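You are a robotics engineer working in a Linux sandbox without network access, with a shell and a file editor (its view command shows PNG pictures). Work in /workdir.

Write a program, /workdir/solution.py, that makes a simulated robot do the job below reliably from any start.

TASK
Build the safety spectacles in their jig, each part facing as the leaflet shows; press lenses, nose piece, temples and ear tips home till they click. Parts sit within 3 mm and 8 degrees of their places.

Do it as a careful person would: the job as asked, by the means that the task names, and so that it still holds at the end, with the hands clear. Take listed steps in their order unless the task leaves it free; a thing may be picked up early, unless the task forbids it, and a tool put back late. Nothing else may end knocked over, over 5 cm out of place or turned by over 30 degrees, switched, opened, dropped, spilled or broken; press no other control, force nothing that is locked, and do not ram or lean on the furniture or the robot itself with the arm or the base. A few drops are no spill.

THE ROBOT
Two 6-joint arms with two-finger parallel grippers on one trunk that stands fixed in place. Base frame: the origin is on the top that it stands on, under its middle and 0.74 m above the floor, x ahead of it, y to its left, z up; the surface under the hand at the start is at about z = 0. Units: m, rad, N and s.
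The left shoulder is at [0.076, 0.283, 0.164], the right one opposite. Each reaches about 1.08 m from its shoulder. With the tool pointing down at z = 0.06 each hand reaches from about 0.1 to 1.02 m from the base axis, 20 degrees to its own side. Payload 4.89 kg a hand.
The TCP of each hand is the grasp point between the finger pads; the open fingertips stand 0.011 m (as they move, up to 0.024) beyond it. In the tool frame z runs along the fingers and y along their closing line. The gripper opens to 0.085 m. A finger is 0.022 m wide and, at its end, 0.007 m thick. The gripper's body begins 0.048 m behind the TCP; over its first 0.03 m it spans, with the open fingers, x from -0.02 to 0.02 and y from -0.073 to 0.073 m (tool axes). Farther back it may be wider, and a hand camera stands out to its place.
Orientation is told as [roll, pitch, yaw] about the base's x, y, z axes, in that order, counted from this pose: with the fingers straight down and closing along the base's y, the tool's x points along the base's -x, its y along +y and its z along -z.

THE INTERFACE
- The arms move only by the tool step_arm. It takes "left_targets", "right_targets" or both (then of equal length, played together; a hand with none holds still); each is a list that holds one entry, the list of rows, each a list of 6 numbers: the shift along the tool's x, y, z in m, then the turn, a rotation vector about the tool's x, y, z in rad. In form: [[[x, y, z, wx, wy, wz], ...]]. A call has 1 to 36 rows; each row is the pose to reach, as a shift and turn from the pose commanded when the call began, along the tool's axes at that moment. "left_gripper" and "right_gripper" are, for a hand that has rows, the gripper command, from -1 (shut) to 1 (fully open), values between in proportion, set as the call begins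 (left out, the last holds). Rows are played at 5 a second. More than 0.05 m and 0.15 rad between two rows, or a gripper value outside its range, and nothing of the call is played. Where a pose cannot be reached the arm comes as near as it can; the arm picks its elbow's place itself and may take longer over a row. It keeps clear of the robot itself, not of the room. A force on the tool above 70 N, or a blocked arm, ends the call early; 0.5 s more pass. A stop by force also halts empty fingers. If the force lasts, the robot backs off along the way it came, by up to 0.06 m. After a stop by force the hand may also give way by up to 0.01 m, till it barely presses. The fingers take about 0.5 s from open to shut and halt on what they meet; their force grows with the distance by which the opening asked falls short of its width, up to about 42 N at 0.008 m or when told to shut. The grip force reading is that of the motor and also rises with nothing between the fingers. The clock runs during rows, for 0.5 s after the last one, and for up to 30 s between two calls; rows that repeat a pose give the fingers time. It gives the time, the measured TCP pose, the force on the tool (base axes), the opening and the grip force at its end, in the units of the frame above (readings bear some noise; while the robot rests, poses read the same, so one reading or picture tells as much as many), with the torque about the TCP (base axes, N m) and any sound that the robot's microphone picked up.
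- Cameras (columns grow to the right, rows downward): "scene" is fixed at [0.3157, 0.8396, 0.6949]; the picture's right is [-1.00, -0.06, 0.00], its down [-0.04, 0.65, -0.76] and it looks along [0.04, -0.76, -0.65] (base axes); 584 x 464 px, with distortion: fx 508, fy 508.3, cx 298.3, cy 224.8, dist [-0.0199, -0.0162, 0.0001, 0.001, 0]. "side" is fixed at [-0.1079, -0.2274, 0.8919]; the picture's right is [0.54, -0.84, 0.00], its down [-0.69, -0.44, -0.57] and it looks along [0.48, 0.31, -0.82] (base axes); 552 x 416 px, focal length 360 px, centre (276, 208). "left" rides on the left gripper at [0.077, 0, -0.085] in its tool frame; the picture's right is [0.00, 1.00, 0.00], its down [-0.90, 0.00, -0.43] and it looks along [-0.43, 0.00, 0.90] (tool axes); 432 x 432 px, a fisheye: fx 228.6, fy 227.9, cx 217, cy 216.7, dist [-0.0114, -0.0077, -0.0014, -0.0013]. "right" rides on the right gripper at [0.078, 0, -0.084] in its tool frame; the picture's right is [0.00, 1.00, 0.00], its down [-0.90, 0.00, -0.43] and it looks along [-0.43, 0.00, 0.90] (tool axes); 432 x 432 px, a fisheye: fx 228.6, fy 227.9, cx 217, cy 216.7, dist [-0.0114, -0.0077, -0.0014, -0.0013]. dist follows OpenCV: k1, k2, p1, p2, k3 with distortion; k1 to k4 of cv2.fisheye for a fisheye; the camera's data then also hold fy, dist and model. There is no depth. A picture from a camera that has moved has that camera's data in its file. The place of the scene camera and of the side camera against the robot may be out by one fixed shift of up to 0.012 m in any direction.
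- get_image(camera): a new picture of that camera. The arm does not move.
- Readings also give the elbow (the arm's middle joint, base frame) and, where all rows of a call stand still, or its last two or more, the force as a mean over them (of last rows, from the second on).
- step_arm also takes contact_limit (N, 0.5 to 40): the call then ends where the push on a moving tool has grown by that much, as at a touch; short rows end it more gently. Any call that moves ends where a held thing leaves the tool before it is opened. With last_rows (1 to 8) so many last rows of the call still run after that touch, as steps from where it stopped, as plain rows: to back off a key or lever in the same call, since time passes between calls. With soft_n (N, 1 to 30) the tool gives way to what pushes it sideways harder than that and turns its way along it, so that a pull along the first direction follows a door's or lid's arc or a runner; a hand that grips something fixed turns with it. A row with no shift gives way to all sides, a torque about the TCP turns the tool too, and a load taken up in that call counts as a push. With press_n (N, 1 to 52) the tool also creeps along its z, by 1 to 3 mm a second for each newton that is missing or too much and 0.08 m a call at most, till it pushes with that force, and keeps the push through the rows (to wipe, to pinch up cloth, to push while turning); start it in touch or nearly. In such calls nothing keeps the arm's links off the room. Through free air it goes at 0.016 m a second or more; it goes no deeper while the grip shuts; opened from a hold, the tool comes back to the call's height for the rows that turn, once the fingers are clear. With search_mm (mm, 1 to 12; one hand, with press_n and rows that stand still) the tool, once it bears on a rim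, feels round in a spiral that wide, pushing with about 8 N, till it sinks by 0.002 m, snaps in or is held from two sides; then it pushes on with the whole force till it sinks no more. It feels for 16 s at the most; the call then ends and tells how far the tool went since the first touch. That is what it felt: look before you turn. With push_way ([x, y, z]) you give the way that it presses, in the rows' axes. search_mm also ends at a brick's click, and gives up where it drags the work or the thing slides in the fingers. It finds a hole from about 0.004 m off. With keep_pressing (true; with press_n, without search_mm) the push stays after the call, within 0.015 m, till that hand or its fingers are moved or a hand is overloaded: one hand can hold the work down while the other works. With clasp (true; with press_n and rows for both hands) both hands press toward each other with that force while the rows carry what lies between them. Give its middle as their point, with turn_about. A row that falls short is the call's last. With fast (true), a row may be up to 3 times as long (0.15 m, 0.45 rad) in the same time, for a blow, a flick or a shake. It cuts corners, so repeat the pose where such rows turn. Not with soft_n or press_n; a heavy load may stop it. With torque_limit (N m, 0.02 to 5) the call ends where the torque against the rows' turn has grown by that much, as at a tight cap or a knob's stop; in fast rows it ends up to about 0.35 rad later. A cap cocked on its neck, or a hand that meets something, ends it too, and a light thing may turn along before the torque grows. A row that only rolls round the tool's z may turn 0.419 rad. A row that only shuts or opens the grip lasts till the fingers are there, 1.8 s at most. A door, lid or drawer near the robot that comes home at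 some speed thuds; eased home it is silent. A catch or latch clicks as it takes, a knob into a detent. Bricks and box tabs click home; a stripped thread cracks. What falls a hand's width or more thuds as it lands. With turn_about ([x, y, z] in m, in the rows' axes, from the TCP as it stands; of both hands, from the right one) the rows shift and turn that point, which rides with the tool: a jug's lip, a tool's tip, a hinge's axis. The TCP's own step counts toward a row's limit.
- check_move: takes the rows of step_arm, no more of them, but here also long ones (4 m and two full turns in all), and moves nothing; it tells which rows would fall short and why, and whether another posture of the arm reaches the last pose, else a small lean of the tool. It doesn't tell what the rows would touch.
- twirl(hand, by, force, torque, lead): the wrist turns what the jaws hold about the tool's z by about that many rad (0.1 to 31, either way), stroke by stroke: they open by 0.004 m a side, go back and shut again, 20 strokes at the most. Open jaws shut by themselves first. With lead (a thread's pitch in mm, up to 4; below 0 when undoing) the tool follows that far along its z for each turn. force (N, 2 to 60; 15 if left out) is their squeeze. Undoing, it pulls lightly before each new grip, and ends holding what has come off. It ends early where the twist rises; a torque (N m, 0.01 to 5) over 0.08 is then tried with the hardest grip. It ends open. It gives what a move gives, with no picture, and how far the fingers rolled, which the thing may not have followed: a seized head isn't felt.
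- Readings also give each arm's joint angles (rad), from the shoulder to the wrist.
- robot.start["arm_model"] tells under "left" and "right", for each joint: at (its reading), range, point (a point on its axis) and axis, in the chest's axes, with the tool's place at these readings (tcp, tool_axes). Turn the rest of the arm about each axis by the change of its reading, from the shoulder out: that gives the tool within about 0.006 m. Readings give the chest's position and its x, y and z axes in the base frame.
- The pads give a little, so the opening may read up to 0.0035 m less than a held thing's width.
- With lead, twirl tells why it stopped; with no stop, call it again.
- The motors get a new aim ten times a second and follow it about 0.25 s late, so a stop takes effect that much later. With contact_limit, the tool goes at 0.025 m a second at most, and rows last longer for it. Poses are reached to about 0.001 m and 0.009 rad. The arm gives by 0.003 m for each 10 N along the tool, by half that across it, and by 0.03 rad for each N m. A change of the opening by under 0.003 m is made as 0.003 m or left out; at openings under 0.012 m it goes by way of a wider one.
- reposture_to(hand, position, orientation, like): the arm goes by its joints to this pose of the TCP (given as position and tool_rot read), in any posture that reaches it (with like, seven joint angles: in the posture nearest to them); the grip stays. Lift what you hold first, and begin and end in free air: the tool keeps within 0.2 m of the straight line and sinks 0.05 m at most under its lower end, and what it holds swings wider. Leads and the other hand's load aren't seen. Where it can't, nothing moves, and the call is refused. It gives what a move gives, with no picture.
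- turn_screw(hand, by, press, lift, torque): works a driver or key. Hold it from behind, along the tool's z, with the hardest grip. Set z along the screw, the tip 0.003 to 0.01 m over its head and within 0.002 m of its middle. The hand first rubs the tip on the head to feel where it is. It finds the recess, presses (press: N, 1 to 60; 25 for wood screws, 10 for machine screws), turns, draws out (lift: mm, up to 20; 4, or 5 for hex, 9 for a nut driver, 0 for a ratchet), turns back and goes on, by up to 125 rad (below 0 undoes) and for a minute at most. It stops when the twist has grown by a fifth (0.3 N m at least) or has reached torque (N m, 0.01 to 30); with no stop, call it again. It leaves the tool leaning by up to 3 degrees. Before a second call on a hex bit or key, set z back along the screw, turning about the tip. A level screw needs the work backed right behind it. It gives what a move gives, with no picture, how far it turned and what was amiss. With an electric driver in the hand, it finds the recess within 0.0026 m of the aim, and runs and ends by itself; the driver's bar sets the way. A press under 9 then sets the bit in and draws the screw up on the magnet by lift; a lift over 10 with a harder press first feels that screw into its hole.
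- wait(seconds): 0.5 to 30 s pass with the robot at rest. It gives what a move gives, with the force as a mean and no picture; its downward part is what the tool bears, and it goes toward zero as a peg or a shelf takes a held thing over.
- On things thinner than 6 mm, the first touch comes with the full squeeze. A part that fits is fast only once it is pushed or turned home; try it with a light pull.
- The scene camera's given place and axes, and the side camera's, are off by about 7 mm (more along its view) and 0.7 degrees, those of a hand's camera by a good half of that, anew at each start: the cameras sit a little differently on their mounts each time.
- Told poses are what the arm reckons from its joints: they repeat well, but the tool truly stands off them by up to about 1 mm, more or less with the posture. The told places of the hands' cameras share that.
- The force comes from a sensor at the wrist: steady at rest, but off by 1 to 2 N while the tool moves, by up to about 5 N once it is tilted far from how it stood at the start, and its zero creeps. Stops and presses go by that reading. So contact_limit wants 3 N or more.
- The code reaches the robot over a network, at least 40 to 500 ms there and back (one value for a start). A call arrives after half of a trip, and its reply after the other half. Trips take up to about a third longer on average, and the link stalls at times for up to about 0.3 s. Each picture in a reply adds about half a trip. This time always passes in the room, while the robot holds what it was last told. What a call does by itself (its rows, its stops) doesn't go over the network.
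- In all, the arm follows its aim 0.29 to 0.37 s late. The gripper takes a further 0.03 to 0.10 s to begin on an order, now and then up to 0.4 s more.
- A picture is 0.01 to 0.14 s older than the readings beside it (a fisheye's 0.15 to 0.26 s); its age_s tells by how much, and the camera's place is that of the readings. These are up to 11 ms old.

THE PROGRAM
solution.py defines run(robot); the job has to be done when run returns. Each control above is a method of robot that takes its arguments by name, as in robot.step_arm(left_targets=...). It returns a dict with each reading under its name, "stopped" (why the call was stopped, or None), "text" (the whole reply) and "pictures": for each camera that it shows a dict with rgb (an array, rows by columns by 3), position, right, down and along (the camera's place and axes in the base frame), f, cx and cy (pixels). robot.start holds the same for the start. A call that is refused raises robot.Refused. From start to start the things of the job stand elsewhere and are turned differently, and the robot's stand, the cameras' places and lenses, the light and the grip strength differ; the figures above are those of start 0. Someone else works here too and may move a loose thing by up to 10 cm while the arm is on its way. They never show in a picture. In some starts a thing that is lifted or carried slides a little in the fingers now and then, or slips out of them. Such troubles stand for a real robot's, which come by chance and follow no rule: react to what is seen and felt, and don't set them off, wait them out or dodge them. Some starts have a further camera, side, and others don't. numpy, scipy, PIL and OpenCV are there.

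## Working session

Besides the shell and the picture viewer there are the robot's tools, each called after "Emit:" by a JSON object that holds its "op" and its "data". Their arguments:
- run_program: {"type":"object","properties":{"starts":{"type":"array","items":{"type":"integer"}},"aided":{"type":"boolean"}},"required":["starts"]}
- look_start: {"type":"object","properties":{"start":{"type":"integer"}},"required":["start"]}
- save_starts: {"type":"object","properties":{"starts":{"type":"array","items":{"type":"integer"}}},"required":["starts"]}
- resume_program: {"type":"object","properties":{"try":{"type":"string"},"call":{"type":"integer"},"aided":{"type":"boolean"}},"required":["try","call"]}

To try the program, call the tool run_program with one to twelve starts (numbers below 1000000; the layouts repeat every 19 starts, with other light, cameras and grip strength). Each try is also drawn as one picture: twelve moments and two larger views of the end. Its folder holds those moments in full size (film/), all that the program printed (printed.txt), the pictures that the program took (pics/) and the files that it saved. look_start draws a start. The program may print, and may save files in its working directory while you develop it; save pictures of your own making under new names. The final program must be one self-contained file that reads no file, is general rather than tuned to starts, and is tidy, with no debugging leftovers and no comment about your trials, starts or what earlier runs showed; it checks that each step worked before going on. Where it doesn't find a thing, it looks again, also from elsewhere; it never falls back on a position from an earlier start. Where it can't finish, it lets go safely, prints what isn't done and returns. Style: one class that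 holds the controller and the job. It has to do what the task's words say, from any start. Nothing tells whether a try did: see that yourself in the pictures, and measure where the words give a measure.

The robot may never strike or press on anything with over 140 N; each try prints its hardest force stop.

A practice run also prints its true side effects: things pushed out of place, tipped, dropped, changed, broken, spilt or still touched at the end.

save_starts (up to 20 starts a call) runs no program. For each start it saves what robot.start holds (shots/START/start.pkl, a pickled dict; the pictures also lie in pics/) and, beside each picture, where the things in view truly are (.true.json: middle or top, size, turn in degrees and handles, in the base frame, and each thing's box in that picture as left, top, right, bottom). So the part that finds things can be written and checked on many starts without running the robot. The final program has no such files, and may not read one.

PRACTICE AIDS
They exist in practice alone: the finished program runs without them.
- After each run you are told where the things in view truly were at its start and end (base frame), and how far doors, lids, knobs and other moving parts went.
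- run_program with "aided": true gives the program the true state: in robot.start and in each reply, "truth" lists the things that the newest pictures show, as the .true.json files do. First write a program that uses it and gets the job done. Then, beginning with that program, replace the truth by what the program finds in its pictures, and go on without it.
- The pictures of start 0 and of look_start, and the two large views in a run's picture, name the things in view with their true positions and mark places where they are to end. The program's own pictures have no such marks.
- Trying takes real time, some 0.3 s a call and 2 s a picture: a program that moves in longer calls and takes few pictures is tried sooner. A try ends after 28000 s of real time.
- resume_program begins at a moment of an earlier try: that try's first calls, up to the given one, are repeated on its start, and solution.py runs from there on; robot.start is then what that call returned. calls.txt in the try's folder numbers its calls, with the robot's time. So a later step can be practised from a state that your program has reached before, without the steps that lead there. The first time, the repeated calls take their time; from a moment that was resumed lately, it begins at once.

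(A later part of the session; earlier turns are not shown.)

```bash
cd /workdir; sed -n 1,435p src/40_robot.py
```

```text
# ---------------------------------------------------------------- the robot and its job

class SpectacleBuilder:
    """Finds the parts with the hand cameras and builds them into the frame, one by one.

    A step that goes wrong raises RuntimeError; build then looks at the table again and repeats it.
    """

    def __init__(self, robot):
        self.robot, self.reading = robot, robot.start
        chest = np.array(robot.start["chest position"])
        self.arms = {hand: arm_build(robot.start["arm_model"][hand], chest) for hand in HANDS}
        self.aims = {hand: self.tool(hand) for hand in HANDS}
        self.openings = {hand: WIDEST for hand in HANDS}
        self.mounts = {hand: np.eye(4) for hand in HANDS}
        self.things, self.frame, self.jig, self.held = [], None, None, None
        self.clutter = solids(np.eye(4), [block(300, 900, -900, 900, 0, 268)])
        self.refused, self.mirages = [], []
        self.snapped, self.surveys, self.random = False, 0, np.random.default_rng(0)

    # ------------------------------------------------------------ moving

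    def tool(self, hand):
        axes = Rotation.from_euler("xyz", self.reading[hand + "_tool_rot"]).as_matrix()
        return pose(self.reading[hand + "_position"], axes) @ DOWN

    def force(self, hand):
        """The upward force on a tool."""
        return self.reading[hand + "_contact_force"][2]

    def rows(self, hand, poses):
        """Poses as the rows of a call, with turns that run on past half a turn."""
        rows = [untwist(inverse(self.aims[hand]) @ T) for T in poses]
        for before, row in zip(rows, rows[1:]):
            whole = 2 * np.pi * row[3:] / (norm(row[3:]) + 1e-12)
            row[3:] = min((row[3:] + count * whole for count in (0, -1, 1)), key=lambda one: norm(one - before[3:]))
        return {hand + "_targets": [[row.tolist() for row in rows]]}

    def play(self, hand, poses, **limits):
        """Plays poses as rows and tells whether they ran to their end without a stop."""
        for first in range(0, len(poses), 20):
            some = poses[first:first + 20]
            self.reading = self.robot.step_arm(
                **self.rows(hand, some), **{hand + "_gripper": 2 * self.openings[hand] / WIDEST - 1}, **limits)
            for sound in re.findall(r"\b(snap|pop)\b", self.reading["text"]):
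                self.snapped = sound == "snap"
            short = "out of reach" in self.reading["text"] and gap(self.tool(hand), some[-1])[0] > 0.003
            self.aims[hand] = self.tool(hand) if self.reading["stopped"] or short else some[-1]
            self.check_hold()
            if self.reading["stopped"]:
                return False
            if short:
                raise RuntimeError(f"the {hand} hand cannot get there")
        return True

    def check_hold(self):
        plan = self.held
        if plan and not self.snapped and (self.reading[plan.hand + "_width"] < 0.5 * plan.width
                                          or "left the tool" in (self.reading["stopped"] or "")):
            self.forget(plan.part)
            self.held = None
            raise RuntimeError(f"the {plan.part.kind} slipped out of the fingers")

    def move(self, hand, poses):
        """Plays poses in free air and checks that the tool arrives."""
        done = self.play(hand, poses + poses[-1:] * 2)
        distance, angle = gap(self.tool(hand), poses[-1])
        if distance > 0.003:
            self.aims[hand] = self.tool(hand)
        if not done or distance > 0.015 or angle > 3:
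            raise RuntimeError(f"the {hand} hand was held up on its way")

    def line(self, hand, T, stride=0.015):
        self.move(hand, straight(self.aims[hand], T, stride))

    def rise(self, hand, height, stride=0.01):
        self.line(hand, shift(z=height) @ self.aims[hand], stride)

    def feel(self, hand, T, stride, force=4):
        """Moves straight to T and tells whether a touch ended the move before."""
        return not self.play(hand, straight(self.aims[hand], T, stride) + [T], contact_limit=force)

    def descend(self, hand, T, height):
        """Goes from where the tool reads to a height over T; the way down takes up the joints' play."""
        self.aims[hand] = self.tool(hand)
        self.play(hand, straight(self.aims[hand], shift(z=height) @ T, 0.005))

    def set_fingers(self, hand, opening):
        if opening != self.openings[hand]:
            self.openings[hand] = opening
            self.play(hand, [self.aims[hand]] * 3)

    # ------------------------------------------------------------ keeping clear

    def boxes(self, *skipped):
        """Boxes round all that is known to stand on the table."""
        return [box for thing in self.things if not any(thing is other for other in skipped)
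                for box in solids(thing.pose, BULK[thing.kind])]

    def body(self, hand, T, opening):
        return np.concatenate([link_balls(posture(self.arms[hand], T).links), carry(T, hand_balls(opening))])

    def space(self, hand, *skipped, other_at=None):
        """What a hand has to keep clear of, with the other hand at other_at or where it is."""
        other = OTHER[hand]
        table = solids(np.eye(4), [block(-100, 1200, -1200, 1200, -100, 0)])
        return SimpleNamespace(
            hand=hand, pack=packed(table + TRUNK + self.clutter + self.boxes(*skipped)),
            other=self.body(other, self.aims[other] if other_at is None else other_at, self.openings[other]))

    def room(self, space, T, balls):
        """How much nearer to anything a hand's balls at T and its arm might be; below zero if too near."""
        arm = posture(self.arms[space.hand], T)
        if arm.room < 0 or any(hand == space.hand and norm((T - bad)[:3, 3]) < 0.012 and norm(T - bad) < 0.3
                               for hand, bad in self.refused):
            return -0.05
        hand, wrist, upper = carry(T, balls), link_balls(arm.links[5:]), link_balls(arm.links[2:5])
        moving = np.concatenate([hand[hand[:, 3] > 0.005], wrist])
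        return min(clearance(hand, space.pack), clearance(np.concatenate([wrist, upper]), space.pack) - 0.003,
                   apart(moving, link_balls(arm.links[:3])) - 0.028, clearance(moving, POLE_PACK) - 0.026,
                   apart(np.concatenate([moving, upper]), space.other) - 0.03, 0.2 * (arm.room - 0.04))

    def route(self, space, end, balls):
        """Poses that lead a hand to end, clear of everything and permitted by the robot, or None."""
        arm, start = self.arms[space.hand], self.aims[space.hand]
        ends = [(T[:3, 3], self.room(space, T, balls)) for T in (start, end)]

        def needed(T):
            return min([0.012] + [room - 0.001 + max(0.12, -12 * room) * max(0, norm(T[:3, 3] - place) - 0.02)
                                  for place, room in ends])

        def through(*stops):
            way = [stops[0]]
            for stop in stops[1:]:
                if max(gap(way[-1], stop)) > 1e-4:
                    way += swing(arm, way[-1], stop)[:-1] + [stop]
            fine = [T for before, after in zip(way, way[1:]) for T in straight(before, after, 0.02)]
            clear = all(self.room(space, T, balls) >= needed(T) for first in (2, 0, 1, 3) for T in fine[first::4])
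            return way if clear else None

        def ways():
            top = max(start[2, 3], end[2, 3])
            for height in (top, top + 0.04, top + 0.09, max(top, 0.26), max(top, 0.34)):
                yield through(start, *(shift(z=height - T[2, 3]) @ T for T in (start, end)), end)
            random, trees = self.random, ([[start]], [[end]])
            for side in (0, 1) * 100:
                branch = trees[side][-1 - int(len(trees[side]) * random.random() ** 2)]
                outward = (0.36, -0.15 * arm.side, 0.3) - branch[-1][:3, 3]
                step = [*(random.normal(0, 0.04, 3) + 0.6 * random.random() * outward),
                        *random.normal(0, 0.25, 3) * random.integers(2)]
                if leg := through(branch[-1], nudge(branch[-1], step)):
                    trees[side].append(branch + leg[1:])
                    other = min(trees[1 - side], key=lambda way: norm(way[-1] - leg[-1]) - 0.02 * len(way))
                    if link := through(leg[-1], other[-1]):
                        yield (trees[side][-1] + link[1:] + other[-2::-1])[::1 - 2 * side]

        if ends[1][1] < -0.002:
            return None
        found = (way[1:] or [end] for way in ways() if way)
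        return next((way for way in itertools.islice(found, 6) if self.permitted(space.hand, way)), None)

    def permitted(self, hand, poses):
        """Asks the robot whether it would play poses, and remembers the first that it would not."""
        poses = poses[::-1][::len(poses) // 37 + 1][::-1]
        refusal = re.search(r"row (\d+):", self.robot.check_move(**self.rows(hand, poses))["text"])
        if refusal:
            self.refused.append((hand, poses[int(refusal[1]) - 1]))
        return not refusal

    def travel(self, hand, T, required=True):
        """Takes a hand, with what it holds, to T by a clear way and tells whether there was one."""
        space, balls = self.space(hand), hand_balls(self.openings[hand])
        if self.held and self.held.hand == hand:
            points = apply(inverse(self.held.tool), skin(self.held.part.kind)[::5])
            balls = np.concatenate([hand_balls(self.held.width), np.pad(points, ((0, 0), (0, 1)))])
            space = self.space(hand, self.held.part)
        way = self.route(space, T, balls)
        if way is None and required:
            raise RuntimeError(f"no clear way for the {hand} hand")
        if way is not None:
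            self.move(hand, way)
        return way is not None

    def parking(self, hand, part=None):
        """Where a hand waits while the other one deals with a part."""
        near = part and norm((centre(part.kind, part.pose) - self.arms[hand].base)[:2]) < 0.33
        return (TUCKED if near else PARKED)[hand]

    def park(self, hand, part=None):
        T = self.parking(hand, part)
        if gap(self.aims[hand], T)[0] > 0.02 and not self.travel(hand, T, required=False):
            self.travel(OTHER[hand], PARKED[OTHER[hand]])
            self.travel(hand, T)

    # ------------------------------------------------------------ looking

    def look(self, hand):
        """A view from a hand's camera; fingers that hold a part are left to screens."""
        picture = self.robot.get_image(camera=hand)["pictures"][hand]
        balls = {side: self.body(side, self.tool(side), self.reading[side + "_width"]) for side in HANDS}
        if self.held:
            balls[self.held.hand] = balls[self.held.hand][balls[self.held.hand][:, 3] > 0.005]
        view = make_view(picture, np.concatenate([TRUNK_BALLS, *balls.values()]))
        view.hand = hand
        self.settle([view])
        return view

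    def screens(self, *skipped):
        """Boxes round all that may hide something from a camera."""
        fingers = solids(self.tool(self.held.hand), finger_blocks(self.held.width)) if self.held else []
        return self.boxes(*skipped) + TRUNK + fingers

    def settle(self, views):
        """Brings views into line with what is known of the cameras and the plates."""
        for view in views:
            seat_view(view, self.mounts[view.hand])
            shade_view(view, self.all_of("jig", "holder", "lens rest"))

    def all_of(self, *kinds, built=None):
        return [thing for thing in self.things if thing.kind in kinds and built in (None, thing.seat is not None)]

    def add(self, kind, T):
        self.things.append(SimpleNamespace(kind=kind, pose=T, seat=None, score=1.0))
        return self.things[-1]

    def forget(self, part):
        self.things = [thing for thing in self.things if thing is not part]

    def look_round(self, hand, thing, count, earlier=(), face=None, distance=0.13, slants=(12, 32, 50)):
        """Close views of a thing from well spread directions, by choice along the axis face."""
        self.set_fingers(hand, WIDEST)
        space, balls, screens = self.space(hand), hand_balls(WIDEST), self.screens(thing)
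        target, points = centre(thing.kind, thing.pose), skin(thing.kind)
        points = apply(thing.pose, points[::len(points) // 60])
        options, views = [], []
        for yaw, slant, farther in itertools.product(range(-180, 180, 30), slants, (0, 0.05, 0.11)):
            T = hand_pose(target, yaw, slant - 17)
            back = apply(turn("z", yaw) @ turn("y", -slant), (0, 0, 1.0))
            T[:3, 3] += back * (distance + farther) - T[:3, :3] @ CAMERA
            if self.room(space, T, balls) > 0.012:
                blocked = hidden(apply(T, CAMERA), points, screens).mean()
                facing = 0 if face is None else min(abs(back @ face), 0.6)
                options.append((T, back, facing - 5 * farther - 1.5 * blocked))
        seen_from = [view.camera[:3, 3] - target for view in earlier]

        def worth(option):
            T, back, merit = option
            novelty = min([1.1] + [np.arccos(np.clip(back @ way / norm(way), -1, 1)) for way in seen_from])
            rolls = [posture(self.arms[hand], one).joints[5] for one in (T, self.aims[hand])]
            return merit + novelty - 0.05 * abs(rolls[0] - rolls[1])

        for _ in range(count + 6):
            if options and len(views) < count:
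                T, back, _ = options.pop(int(np.argmax([worth(option) for option in options])))
                if self.travel(hand, T, required=False):
                    views.append(self.look(hand))
                    seen_from.append(back)
        return views

    def overview(self):
        """Views of the whole table from above by both hands, from other places each time."""
        views, aside = [], (0.0, 0.04, -0.04)[self.surveys % 3]
        self.surveys += 1
        for hand in sorted(HANDS, key=lambda hand: self.aims[hand][2, 3]):
            self.park(OTHER[hand])
            side = -self.arms[hand].side
            for x, y, yaw, lean in ((0.36, 0.36, 0, -15), (0.27, 0.1, -20, -5), (0.42, 0.1, -165, -8),
                                    (0.42, 0.3, -135, -12)):
                T = hand_pose((x + aside / 2, side * (y - aside), 0.3), side * (yaw + 400 * abs(aside)), lean)
                if self.travel(hand, T, required=False):
                    self.set_fingers(hand, WIDEST)
                    views.append(self.look(hand))
        return views

    def calibrate(self, hand, views):
        """Finds how a camera sits on its hand, from its views of the frame."""
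        views = [view for view in views if view.hand == hand]
        shape, T = SHAPES["frame"], self.frame.pose
        found = fit(shape, "blue", T, views, freedom(T, (15, 15, 0, 0, 0, 5)), (), (14, 10, 7, 5, 3, 2, 2),
                    [0.005, 0.005, 0.01, 0.01, 0.01, 0.01])
        self.note("calib", found, self.frame)
        if found.support < 0.4:
            raise RuntimeError(f"the {hand} camera does not see the frame clearly")
        self.mounts[hand] = self.mounts[hand] @ found.mount
        self.place_frame(found.pose)
        self.settle(views)

    def place_frame(self, T):
        self.frame.pose, self.jig.pose = T, T @ shift(z=-JIG_HEIGHT)
        for thing in self.things:
            if thing.seat is not None:
                thing.pose = T @ thing.seat

    def get_bearings(self):
        """Finds the frame, calibrates both cameras on it and takes stock of the table."""
        self.things = []
        views = self.overview()
        self.frame, self.jig = self.add("frame", np.eye(4)), self.add("jig", np.eye(4))
        for hand in HANDS:
            own = [view for view in views if view.hand == hand]
            rough = find_frame(own)
            either = [fit(SHAPES["frame"], "blue", T, own, freedom(T, (20, 20, 10, 0, 0, 5)), (), (8, 5, 3))
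                      for T in (rough, rough @ turn("z", 180))]
            self.frame.pose = in_jig(max(either, key=lambda found: found.support).pose)
            self.calibrate(hand, own)
        self.take_stock(views)
        for hand in HANDS[::-1]:
            self.park(OTHER[hand])
            views += self.look_round(hand, self.frame, 4, distance=0.125)
            self.calibrate(hand, views)
        self.take_stock(views)

    def take_stock(self, views):
        """Finds the leaflet, the plates, the loose parts and other obstacles in views of the table."""
        earlier = self.all_of(*HOLDS, built=False)
        self.things = [self.frame, self.jig] + self.all_of(*HOLDS, built=True)
        leaflet = self.add("leaflet", find_leaflet(views))
        taken = solids(self.jig.pose, BULK["jig"][:1])
        taken += solids(leaflet.pose @ turn("x", 27), [block(-220, 220, 0, 400, 0, 1)])
        plates = []
        for _ in range(3):
            score, T = find_plate(views, taken)
            found = fit(SHAPES["holder"][:1], "solid", T, views, freedom(T, (5, 5, 0, 0, 0, 3)), self.boxes())
            plates.append((score + found.support, found.pose))
            taken += solids(T, BULK["holder"][:1])
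        plates = [T for _, T in sorted(plates, key=lambda plate: -plate[0])[:2]]
        for kind, T in zip(("lens rest", "holder"), sorted(plates, key=lambda T: creaminess(views, T))):
            self.add(kind, self.facing_on(T))
        self.settle(views)
        for kind in ("lens", "ear tip", "nose piece", "temple", "side shield"):
            wanted = sum(step == kind for step, _ in STEPS) - len(self.all_of(kind))
            if wanted:
                found = self.search(kind, views, (*TABLE[0], 0.002), TABLE[1], 0.004)
                found = distinct(kind, found + [(0.45, part.pose) for part in earlier if part.kind == kind])
                found = [(score - 0.3 * sum(step == kind and norm(centre(kind, T) - place) < 0.02
                                            for step, place in self.mirages), T) for score, T in found]
                for score, T in sorted(found, key=lambda one: -one[0])[:wanted]:
                    self.add(kind, T).score = score
        self.clutter = find_clutter([without(view, "solid", self.things, ()) for view in views]) + self.backdrop()

    def backdrop(self):
        """A box over all that lies behind the leaflet, where the hands have nothing to do."""
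        return solids(shift(x=self.all_of("leaflet")[0].pose[0, 3]), [block(190, 700, -900, 900, 0, 330)])

    def facing_on(self, T):
        """Of the two headings of a thing that looks alike from both ends, that nearer to the frame's."""
        return T if T[:3, 0] @ self.frame.pose[:3, 0] > 0 else T @ turn("z", 180)

    def sockets(self, kind):
        """The poses in which the holder keeps parts of a kind."""
        return [holder.pose @ socket for holder in self.all_of("holder") for socket in SOCKETS.get(kind, ())]

    def search(self, kind, views, low, high, step, skipped=None):
        """Scored poses, best first, at which the views show a part that is not known yet."""
        colour = COLOURS[kind]
        akin = [thing for thing in self.things if thing is not skipped and COLOURS.get(thing.kind) in AKIN[colour]]
        views = [without(view, colour, akin, self.all_of("leaflet")) for view in views]
        boxes = self.screens(skipped)
        sockets = self.sockets(kind)
        stands = [(T @ turn("z", yaw), bonus) for T in sockets for yaw, bonus in ((0, 0.1), (180, 0.05))]
        stands += [(skipped.pose, 0.0)] if skipped else []

        def inside(T):
            return ((T[:2, 3] > low[:2]) & (T[:2, 3] < high[:2])).all()

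        standing = [apply(T, skin(kind)[::4]) for T in sockets if inside(T)]
        likely = [lump for lump in lumps(views, colour, low, (*high[:2], TALLEST[kind]), step, boxes)
                  if np.ptp(lump, axis=0).max() < 0.05 + np.ptp(skin(kind), axis=0).max()
                  and (kind == "temple" or self.supported(kind, lump))
                  and all(norm((lump.mean(0) - arm.base)[:2]) > 0.1 for arm in self.arms.values())]
        found = [recognise(kind, lump, step, views, boxes, stands) for lump in likely[:16] + standing]
        if kind == "side shield":
            found += [find_sleeve(views, temple.pose, self.screens(skipped, temple))
                      for temple in self.all_of("temple", built=True) if inside(temple.pose)
                      and all(gap(temple.pose, other.pose)[0] > 0.01 for other in self.all_of(kind, built=True))]
        return distinct(kind, [(score, T) for score, T in found
                               if score > 0.3 and self.supported(kind, apply(T, skin(kind)))])

    def supported(self, kind, points):
        """Whether a part's points reach down to the table or a fixture, or else hang on a temple."""
        temples = [box for temple in self.all_of("temple") for box in solids(temple.pose, BULK["temple"])]
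        return points[:, 2].min() < 0.048 or kind != "temple" and within(points, temples, 0.006).any()

    def examine(self, hand, part):
        """Measures a loose part in close views, which it returns."""
        kind, middle, views = part.kind, centre(part.kind, part.pose), []
        face = part.pose[:3, 0] if kind in ("side shield", "temple", "ear tip") else None
        reach, distance = (0.075, 0.17) if kind == "temple" else (0.05, 0.13)
        for count in (3, 2):
            views += self.look_round(hand, part, count, views, face, distance)
            found = self.search(kind, views, (*(middle[:2] - reach), 0.001), middle + reach, 0.0025, part)
            found = [(score - 4 * norm(centre(kind, T) - middle), score, T) for score, T in found if score > 0.55]
            if found:
                _, part.score, part.pose = max(found, key=lambda one: one[0])
                self.refine(part, views)
                return views
        self.forget(part)
        self.mirages.append((kind, middle))
        raise RuntimeError(f"the {kind} is not where it was seen")

    def refine(self, part, views):
        """Fits a loose part's pose closely to views.

        One that is all but level is taken to rest on its support, and one in the holder to share its heading.
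        """
        kind, T = part.kind, part.pose
        middle, (angle, rest) = pose(centre(kind, T)), rest_angle(kind, T)
        lean, swivel = (0.3 if angle < 5 else 4), 4
        if angle < 5:
            T = middle @ twist([0, 0, 0, *np.cross(T[:3, :3] @ RESTS[kind][rest][2, :3], (0, 0, 1))]) @ inverse(middle) @ T
            for socket in self.sockets(kind):
                off = (heading(socket) - heading(T) + 90) % 180 - 90
                if gap(socket, T)[0] < 0.012 and abs(off) < 12:
                    T, swivel = T @ turn("z", off), 0.2
        part.pose = fit(SHAPES[kind], COLOURS[kind], T, views, freedom(T, (2, 2, 2, lean, lean, swivel), middle),
                        self.screens(part), (4, 3, 2, 2)).pose

    def fit_frame(self, views):
        """Fits the frame and its temples, which have a little play in the jig, to views."""
        T, temples = in_jig(self.frame.pose), self.all_of("temple", built=True)
        shape = SHAPES["frame"] + [apply(temple.seat, piece) for temple in temples for piece in SHAPES["temple"]]
        lean = 0.3 if temples else 0.1
        found = fit(shape, "striped", T, views, freedom(T, (1.5, 1.5, 0.7, lean, lean, 0.7)),
                    self.screens(self.frame, self.jig, *temples), (6, 4, 2, 2))
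        self.note("frame", found, self.frame)
        if found.count > 100 and found.support < 0.07:
            raise RuntimeError("the frame is not where it was")
        return found.pose

    # ------------------------------------------------------------ choosing a grip

    def passable(self, space, T, opening, height):
        """Whether a hand can come straight down to T from a height."""
```

```bash
cd /workdir; sed -n 436,868p src/40_robot.py
```

```text
        balls = hand_balls(opening)
        return all(self.room(space, shift(z=z) @ T, balls) > 0.0004
                   for z in np.linspace(0, height, int(height / 0.02) + 2))

    def choose_grip(self, part, ends, height, spaces, options, start=None):
        """The best hand and grip of the options to take a part from start and lower it from a height to an end."""
        start = part.pose if start is None else start

        def cost(option):
            grip, roll, spare, end = option
            return (grip.cost + roll / 900 - 100 * spare + gap(start, end)[1] / 900 + 5 * (end - ends[0])[2, 3]
                    + sum(((180 - tilt(T @ grip.tool)) / 40) ** 2 for T in (start, end)))

        failures = {}
        for option in sorted(itertools.product(options, (0, 180), (2 * SPARE, SPARE), ends), key=cost):
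            grip, roll, spare, end = option
            tool, short = grip.tool @ turn("z", roll), (end - ends[0])[2, 3]
            for space in spaces:
                key = space.hand, grip.group, roll, spare, id(end)
                if failures.get(key, 0) < 3:
                    if (self.passable(space, start @ tool, grip.width + spare, APPROACH[part.kind])
                            and self.passable(space, end @ tool, grip.width + SPARE, height - short)):
                        return SimpleNamespace(hand=space.hand, part=part, tool=tool, width=grip.width, end=end,
                                               short=short, opening=grip.width + spare, cost=cost(option),
                                               building=True)
                    failures[key] = failures.get(key, 0) + 1
        return None

    def table_poses(self, part, goal, rest):
        """Poses on free spots of the table in which a part could rest on its way to the goal."""
        kind, size = part.kind, np.ptp(skin(part.kind), axis=0).max()
        around = packed(TRUNK + self.clutter + self.boxes(part))
        spots = [spot for spot in lattice((0.18, -0.34, 0.03), (0.46, 0.34, 0.03), 0.04).reshape(-1, 3)
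                 if clearance(np.array([[*spot, 0.01 + size / 2]]), around) > 0.03]
        spots.sort(key=lambda spot: norm(2 * spot - goal[:3, 3] - part.pose[:3, 3])
                   - 4 * clearance(np.array([[*spot[:2], 0.1, 0.09]]), around))
        for spot, yaw in itertools.product(spots[:15:3], (0, 45, -45, 90, -90, 135, -135, 180)):
            T = turn("z", heading(goal) + yaw) @ rest
            T[:3, 3] = (spot - centre(kind, T)) * [1, 1, 0]
            yield shift(z=-apply(T, skin(kind))[:, 2].min()) @ T

    def plan(self, part, goal, hands):
        """A grip that takes a part to its goal or, failing that, to a better place to take it from."""
        kind, height = part.kind, RIM[part.kind] + 0.03
        spaces = [self.space(hand, part, other_at=self.parking(OTHER[hand], part)) for hand in hands]
        pack, goal = spaces[0].pack, shift(z=CATCH[kind] * (kind == "lens")) @ goal
        builders = roomy(kind, goal, [grip for grip in grips(kind) if grip.builds], pack)
        ends = [goal] + {"lens": [goal @ turn("z", 180)], "side shield": [shift(z=0.04) @ goal]}.get(kind, [])
        direct = self.choose_grip(part, ends, height, spaces, roomy(kind, part.pose, builders, pack))
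        if direct:
            return direct
        takers, rests = roomy(kind, part.pose, grips(kind), pack), RESTS[kind][kind not in STANDING:]
        swivel = turn("z", self.random.uniform(-90, 90))
        detours = [(rest, True) for rest in rests] + [
            (swivel @ rest, False) for rest in sorted(rests, key=lambda rest: -rest[2, 2])]
        for rest, last in detours:
            for T in self.table_poses(part, goal, rest):
                now, later = roomy(kind, T, takers, pack), roomy(kind, T, builders, pack)
                if not now or last and not later:
                    break
                first = self.choose_grip(part, [T], 0.03, spaces, now)
                if first and (not last or self.choose_grip(part, ends, height, spaces, later, T)):
                    first.building = False
                    return first
        return None

    def confirm(self, plan):
        """Whether the hand has a way, which the robot permits, to both ends of a plan."""
        self.set_fingers(plan.hand, plan.opening)
        space = self.space(plan.hand, plan.part)
        for T, opening in ((plan.part.pose @ plan.tool, plan.opening), (plan.end @ plan.tool, plan.width + SPARE)):
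            if self.route(space, T, hand_balls(opening)) is None:
                self.refused.append((plan.hand, T))
                return False
        return True

    # ------------------------------------------------------------ handling

    def pick(self, plan, views):
        """Grips a part, after a last look from just above it."""
        hand, part = plan.hand, plan.part
        height = APPROACH[part.kind]
        self.travel(hand, shift(z=height) @ part.pose @ plan.tool)
        view, before = self.look(hand), part.pose
        there = fit(SHAPES[part.kind], COLOURS[part.kind], before, [view], freedom(before, (1.5, 1.5, 0.5, 1, 1, 2)),
                    self.screens(part), (4, 2))
        self.note("there", there, part)
        if there.count > 20 and there.support < (0.15 if part.kind == "side shield" else 0.35):
            self.forget(part)
            raise RuntimeError(f"the {part.kind} has moved")
        self.refine(part, views + [view])
        target = part.pose @ plan.tool
        plan.idle = self.force(hand)
        self.descend(hand, target, height - 0.005)
        if self.feel(hand, shift(z=0.002) @ target, 0.004) or self.feel(hand, target, 0.001):
            if self.height_over(hand, target) > 0.002:
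                self.rise(hand, height)
                raise RuntimeError(f"the fingers met something by the {part.kind}")
        self.set_fingers(hand, 0.0)
        width = self.reading[hand + "_width"]
        self.note("grip", width=width, height=self.height_over(hand, target))
        if abs(width - plan.width) > min(0.003, 0.5 * plan.width):
            self.set_fingers(hand, plan.opening)
            self.rise(hand, height)
            raise RuntimeError(f"the grip on the {part.kind} missed")
        plan.tool, plan.origin = centred(part.kind, inverse(part.pose) @ self.tool(hand), plan.width), part.pose
        self.held = plan

    def lift(self):
        """Lifts the gripped part; if it sticks or the fingers slide up it, it is lowered again and let go."""
        plan = self.held
        hand, part, start = plan.hand, plan.part, self.aims[plan.hand]
        self.rise(hand, 0.035, 0.006)
        part.pose = self.tool(hand) @ inverse(plan.tool)
        view, down = self.look(hand), -self.tool(hand)[2, [0, 2]]
        steady = self.fit_held(view, (2, 3))
        behind = self.fit_held(view, (3, 3), [(*(down * way), 0) for way in (14, 21, 28, 35)])
        self.note("lifted", steady, part)
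        self.note("behind", behind, part)
        stuck = plan.idle - self.force(hand) > 2.7
        if stuck or behind.support > max(0.5, steady.support + 0.15):
            self.feel(hand, start, 0.002, 10 if stuck else 4)
            self.let_go(APPROACH[part.kind])
            raise RuntimeError(f"the {part.kind} did not come along freely")

    def shoves(self, part):
        """Ways to push a part toward open ground with the shut fingers, best first: hand, start pose and step."""
        points = apply(part.pose, skin(part.kind))
        middle, around = points.mean(0), packed(TRUNK + self.clutter + self.boxes(part))

        def openness(step):
            return clearance(np.pad(points[::5] + step, ((0, 0), (0, 1))), around)

        def cost(step):
            outside = np.maximum(np.abs((middle + step)[:2] - (0.33, 0)) - (0.12, 0.28), 0)
            return 0.1 * norm(step) + 0.5 * norm(outside) - min(openness(step), 0.03)

        least, own = min(openness(0), 0.002) - 0.002, packed(solids(part.pose, BULK[part.kind]))
        steps = [apply(turn("z", yaw), (length, 0, 0)) for yaw in range(0, 360, 10) for length in (0.025, 0.05, 0.08)]
        steps = [step for step in steps if all(openness(share * step) > least for share in np.arange(1, 9) / 8)]
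        spaces = [self.space(hand, part, other_at=self.parking(OTHER[hand], part))
                  for hand in sorted(HANDS, key=lambda hand: norm(self.arms[hand].base - middle))]
        for lean, step, level, yaw in itertools.product((0, -25, 25), sorted(steps, key=cost)[:30],
                                                        (points[:, 2].min() + 0.002, middle[2]), (90, -90, 0, 180)):
            way = step / norm(step)
            start = hand_pose((*middle[:2], level + 0.011 * np.sin(np.radians(abs(lean)))),
                              np.degrees(np.arctan2(way[1], way[0])) + yaw, lean) @ shift(z=-finger_reach(0.0))
            while min(clearance(carry(shift(z=z) @ start, finger_balls(0.0)), own) for z in (0, 0.015, 0.03)) < 0.003:
                start = shift(*-0.002 * way) @ start
            for space in spaces:
                if all(self.passable(space, shift(*share * step) @ start, 0.0, 0.04) for share in (0, 1, 0.7, 0.35)):
                    yield space.hand, start, step

    def shove(self, part):
        """Pushes a part that cannot be gripped out into the open; tells whether there was a way."""
        for hand, start, step in itertools.islice(self.shoves(part), 4):
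            self.park(OTHER[hand], part)
            self.set_fingers(hand, 0.0)
            if self.travel(hand, shift(z=0.04) @ start, required=False):
                self.note("shove", x=step[0], y=step[1])
                if not self.feel(hand, shift(z=0.005) @ start, 0.005) and not self.feel(hand, start, 0.001):
                    self.feel(hand, shift(*step) @ start, 0.005)
                    part.pose = shift(*(self.tool(hand) - start)[:2, 3]) @ part.pose
                    self.line(hand, shift(*-0.003 * step / norm(step)) @ self.aims[hand])
                self.rise(hand, 0.04)
                return True
        return False

    def let_go(self, height):
        """Opens the fingers a little and leaves straight up."""
        plan, self.held = self.held, None
        plan.part.pose = self.tool(plan.hand) @ inverse(plan.tool)
        self.set_fingers(plan.hand, plan.width + SPARE)
        self.rise(plan.hand, height)

    def set_down(self, T):
        """Lowers the held part onto the place T and lets go of it; an upright rod goes back into its holder."""
        plan = self.held
        hand, kind, target = plan.hand, plan.part.kind, T @ plan.tool
        upright = kind not in STANDING and tilt(T) < 20
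        self.travel(hand, shift(z=0.045 if upright else 0.03) @ target)
        if not (upright and any(height < 0.02 for height in self.peck(target, 0.024) if kind == "temple")):
            self.feel(hand, shift(z=0.005) @ target, 0.005)
        self.feel(hand, shift(z=-0.007) @ target, 0.001)
        self.let_go(APPROACH[kind])

    def seat_pose(self, kind, seat):
        """Where a part belongs: shields and tips follow the temple that they go on."""
        if kind in ("side shield", "ear tip"):
            temple = min(self.all_of("temple", built=True), key=lambda one: norm((one.seat - seat)[:2, 3]))
            return temple.pose @ inverse(temple.nominal) @ seat
        return self.frame.pose @ seat

    def fit_held(self, view, spread, starts=((0, 0, 0),)):
        """Fits the held part to a view, letting it slide and swivel between the pads."""
        plan = self.held
        kind, pads = plan.part.kind, self.tool(plan.hand) @ shift(z=finger_reach(plan.width) - 0.004)
        akin = [thing for thing in self.all_of(kind) if thing is not plan.part]
        views, results = [without(view, COLOURS[kind], (), akin)], []
        for x, z, angle in starts:
            T = pads @ shift(x * MM, 0, z * MM) @ turn("y", angle) @ inverse(pads) @ plan.part.pose
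            ways = freedom(T, (spread[0], 0.5, spread[0], 0.2, spread[1], 0.2), pads)
            results.append(fit(SHAPES[kind], COLOURS[kind], T, views, ways, self.screens(plan.part), (6, 4, 2, 2)))
        return max(results, key=lambda found: (2 * found.support - 1) * found.count)

    def line_up(self, seat):
        """Brings the held part over its seat and measures both; gives the tool's goal."""
        plan = self.held
        hand, part = plan.hand, plan.part
        self.travel(hand, shift(z=RIM[part.kind] + 0.028) @ self.seat_pose(part.kind, seat) @ plan.tool)
        part.pose = self.tool(hand) @ inverse(plan.tool)
        view = self.look(hand)
        self.place_frame(self.fit_frame([view]))
        steady = self.fit_held(view, (0.15, 0.15) if part.kind == "lens" else (0.5, 0.4))
        slid = self.fit_held(view, (3, 5), itertools.product((0, -4, 4), (0, 4), (0, -7, 7)))
        self.note("held", steady, part)
        self.note("slid", slid, part)
        found = slid if slid.support > steady.support + 0.15 else steady
        if found.support > 0.4:
            plan.tool = inverse(found.pose) @ self.tool(hand)
        return self.seat_pose(part.kind, seat) @ plan.tool

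    def height_over(self, hand, goal):
        return self.tool(hand)[2, 3] - goal[2, 3]

    def press(self, hand, travel):
        """Pushes down harder and harder till a click is heard, then takes the push off again by feel."""
        start, idle = self.aims[hand], self.force(hand)

        def push():
            return self.force(hand) - idle

        depth = travel + 0.004
        while not self.snapped and depth < travel + 0.03 and push() < 50:
            deeper = shift(z=-depth) @ start
            if not self.play(hand, straight(self.aims[hand], deeper, 0.002) + [deeper]):
                break
            depth += min(0.003, (55 - push()) * 0.0003)
        self.note("press", push=push(), sunk=self.height_over(hand, start))
        for _ in range(5):
            if push() > 3:
                self.play(hand, [shift(z=0.00025 * push()) @ self.aims[hand]] * 2)
        self.aims[hand] = self.tool(hand)

    def press_on_top(self, hand, part):
        """Presses a part that lies in its seat with the shut fingers, held as upright as there is room for."""
        top, space = apply(part.pose, (0, 0, skin(part.kind)[:, 2].max())), self.space(hand, part)
        yaw = np.degrees(np.arctan2(-self.aims[hand][0, 1], self.aims[hand][1, 1]))
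        self.set_fingers(hand, 0.0)
        for lean, swivel in itertools.product((0, 10, -10, 20, -20), (0, 45, -45, 90, -90, 180)):
            target = hand_pose(top, yaw + swivel, lean) @ shift(z=-finger_reach(0.0))
            above = shift(z=0.012) @ target
            if self.passable(space, shift(z=0.002) @ target, 0.0, 0.03) and self.travel(hand, above, required=False):
                for _ in range(3):
                    self.feel(hand, shift(z=-0.004) @ target, 0.001)
                    self.press(hand, CATCH[part.kind])
                    self.line(hand, above, 0.008)
                    if self.snapped:
                        break
                return self.rise(hand, 0.03)

    def peck(self, goal, rim):
        """Lowers the held part on one spot after another round goal; yields the height at which it stops."""
        hand = self.held.hand
        along = goal[:3, 1] * [1, 1, 0] / norm(goal[:2, 1])
        self.descend(hand, goal, rim + 0.015)
        self.feel(hand, shift(z=rim + 0.004) @ goal, 0.004)
        for number, (u, v) in enumerate(PECKS):
            spot = shift(*(u * np.cross(along, (0, 0, 1)) + v * along) * MM) @ goal
            if number:
                above = shift(z=max(self.height_over(hand, goal), rim) + 0.004) @ spot
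                self.play(hand, straight(self.aims[hand], shift(z=(above - self.aims[hand])[2, 3]) @ self.aims[hand],
                                         0.003) + [above] * 2)
            self.feel(hand, shift(z=rim - 0.012) @ spot, 0.001)
            self.note("peck", u=u * MM, v=v * MM, height=self.height_over(hand, goal))
            yield self.height_over(hand, goal)

    def insert(self, seat):
        """Finds the mouth of its seat with the held part, by sight and by touch, and takes it home."""
        hand, kind = self.held.hand, self.held.part.kind
        goal, highest, pushes = self.line_up(seat), 0.0, 0
        mouth = shift(*self.frame.pose[:3, 1] * 0.0026 * (kind == "side shield")) @ goal
        for height in self.peck(mouth, RIM[kind]):
            if self.snapped or height < max(INSIDE[kind], highest - 0.003) and pushes < 3:
                pushes += 1
                if self.push_in(goal):
                    return self.finish(seat)
            highest = max(highest, height)
        self.rise(hand, 0.02, 0.003)
        raise RuntimeError(f"the {kind} does not go in")

    def push_in(self, goal):
        """Takes the held part on from the mouth of its seat, and tells whether the fingers may let go."""
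        plan = self.held
        hand, kind = plan.hand, plan.part.kind
        if kind == "side shield":
            if not any(self.feel(hand, shift(z=height) @ goal, 0.005, 10) for height in (0.075, plan.short + 0.005)
                       if self.height_over(hand, goal) > height):
                self.feel(hand, shift(z=plan.short - 0.002) @ goal, 0.001, 6)
            self.note("slide", height=self.height_over(hand, goal))
            return self.height_over(hand, goal) < RIM[kind] - 0.015
        if kind not in STANDING:
            self.press(hand, CATCH[kind])
        return self.snapped or kind in STANDING or kind == "ear tip" and self.height_over(hand, goal) < 0.007

    def finish(self, seat):
        """Lets go of the part in its seat, presses it if it has not clicked yet, and checks that it sits there."""
        hand, part = self.held.hand, self.held.part
        self.let_go({"lens": 0.015, "temple": 0.065}.get(part.kind, 0.045))
        part.pose = self.seat_pose(part.kind, seat)
        if part.kind in ("lens", "nose piece") and not self.snapped:
            self.press_on_top(hand, part)
        if part.kind == "side shield":
            self.examine(hand, part)
            self.note("shield", SimpleNamespace(pose=part.pose, support=part.score, count=0),
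                      SimpleNamespace(kind=part.kind, pose=self.seat_pose(part.kind, seat)))
            if not self.in_mouth(part, seat, 0.0045):
                raise RuntimeError("the side shield is not down on its temple")
        elif not self.snapped:
            raise RuntimeError(f"the {part.kind} did not click")
        self.count_in(hand, part, seat)

    def in_mouth(self, part, seat, height):
        """Whether a part lies in line with its seat and at most a height over it."""
        off = inverse(self.seat_pose(part.kind, seat)) @ part.pose
        return norm(off[:2, 3]) < 0.004 and off[2, 3] < height and gap(off, np.eye(4))[1] < 15

    def count_in(self, hand, part, seat):
        """Takes a part as built in. A temple is measured, for the parts that go on it."""
        part.pose = self.seat_pose(part.kind, seat)
        part.nominal, part.seat = seat, inverse(self.frame.pose) @ part.pose
        if part.kind == "temple":
            views = self.look_round(hand, part, 2, (), part.pose[:3, 0], 0.17)
            self.place_frame(self.fit_frame(views))
            found = fit(SHAPES["temple"], "striped", part.pose, views,
                        freedom(part.pose, (0.2, 0.2, 0.3, 0.5, 0.5, 0.5)), self.screens(part), (5, 3, 2))
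            self.note("temple", found, part)
            part.pose, part.seat = found.pose, inverse(self.frame.pose) @ found.pose

    def note(self, *what, **more):
        pass

    # ------------------------------------------------------------ the job

    def choose_part(self, kind, seat):
        """The loose part for a seat: the one that leaves the shorter way for its twin."""
        seats = [self.frame.pose @ other for step, other in self.steps_left() if step == kind]
        loose = self.all_of(kind, built=False)
        if not loose:
            raise RuntimeError(f"no {kind} is to be seen")
        return min(loose, key=lambda part: norm((part.pose - seats[0])[:3, 3]) - norm((part.pose - seats[-1])[:3, 3])
                   + (part.score < 0.6) - self.in_mouth(part, seat, RIM[kind]))

    def do_step(self, kind, seat):
        """Builds one part in, by way of other places on the table if it lies awkwardly."""
        self.snapped, self.refused = False, []
        part, looker, views = self.choose_part(kind, seat), None, []
        for _ in range(16):
            goal = self.seat_pose(kind, seat)
            hands = sorted(HANDS, key=lambda hand: norm(self.arms[hand].base - (part.pose + goal)[:3, 3] / 2)
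                           - (hand == looker))
            plan = self.plan(part, goal, hands)
            hand = plan.hand if plan else hands[0]
            if hand != looker:
                self.park(OTHER[hand], part)
                looker, views = hand, self.examine(hand, part)
                if kind == "side shield" and self.in_mouth(part, seat, 0.0045):
                    return self.count_in(hand, part, seat)
            elif plan is None:
                if not self.shove(part):
                    break
                looker = None
            elif self.confirm(plan):
                self.note("plan", plan, part)
                waiting = plan.building and self.in_mouth(part, seat, RIM[kind] - 0.003)
                self.pick(plan, views)
                if waiting and self.push_in(goal @ plan.tool):
                    return self.finish(seat)
                self.lift()
                if plan.building:
                    return self.insert(seat if gap(plan.end, goal)[1] < 90 else seat @ turn("z", 180))
                self.set_down(plan.end)
                looker = None
        raise RuntimeError(f"no grip takes the {kind} to its seat")

    def put_back(self):
        """Puts a held part back where it came from or, failing that, down where it is."""
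        try:
            self.set_down(self.held.origin)
        except RuntimeError:
            if self.held:
                self.feel(self.held.hand, shift(z=-0.3) @ self.aims[self.held.hand], 0.004)
                self.let_go(0.05)

    def clear_away(self):
        """Empties both hands and takes them out of the way."""
        if self.held:
            self.put_back()
        for hand in sorted(HANDS, key=lambda hand: -self.aims[hand][2, 3]):
            if gap(self.aims[hand], PARKED[hand])[0] > 0.02 and not self.travel(hand, PARKED[hand], required=False):
                self.feel(hand, shift(z=np.clip(0.25 - self.aims[hand][2, 3], 0.01, 0.1)) @ self.aims[hand], 0.005, 10)
                self.park(hand)

    def steps_left(self):
        return STEPS[len(self.all_of(*HOLDS, built=True)):]

    def build(self):
        """Does the leaflet's steps in their order, and takes stock of the table again after any trouble."""
        troubles, known, stale = 0, False, False
        while troubles < PATIENCE and self.steps_left():
            kind, seat = self.steps_left()[0]
            try:
                if not known:
                    self.get_bearings()
                elif stale:
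                    self.clear_away()
                    self.take_stock(self.overview())
                known, stale = True, False
                self.do_step(kind, seat)
            except (RuntimeError, ValueError, self.robot.Refused) as trouble:
                self.note("trouble", trouble)
                print(f"{kind}: {trouble}")
                troubles, stale = troubles + 1, True
        try:
            self.clear_away()
        except (RuntimeError, self.robot.Refused) as trouble:
            print(f"the hands are not parked: {trouble}")
        left = [kind for kind, _ in self.steps_left()]
        print("not done: " + ", ".join(left) if left else "the spectacles are built")


def run(robot):
    SpectacleBuilder(robot).build()
```

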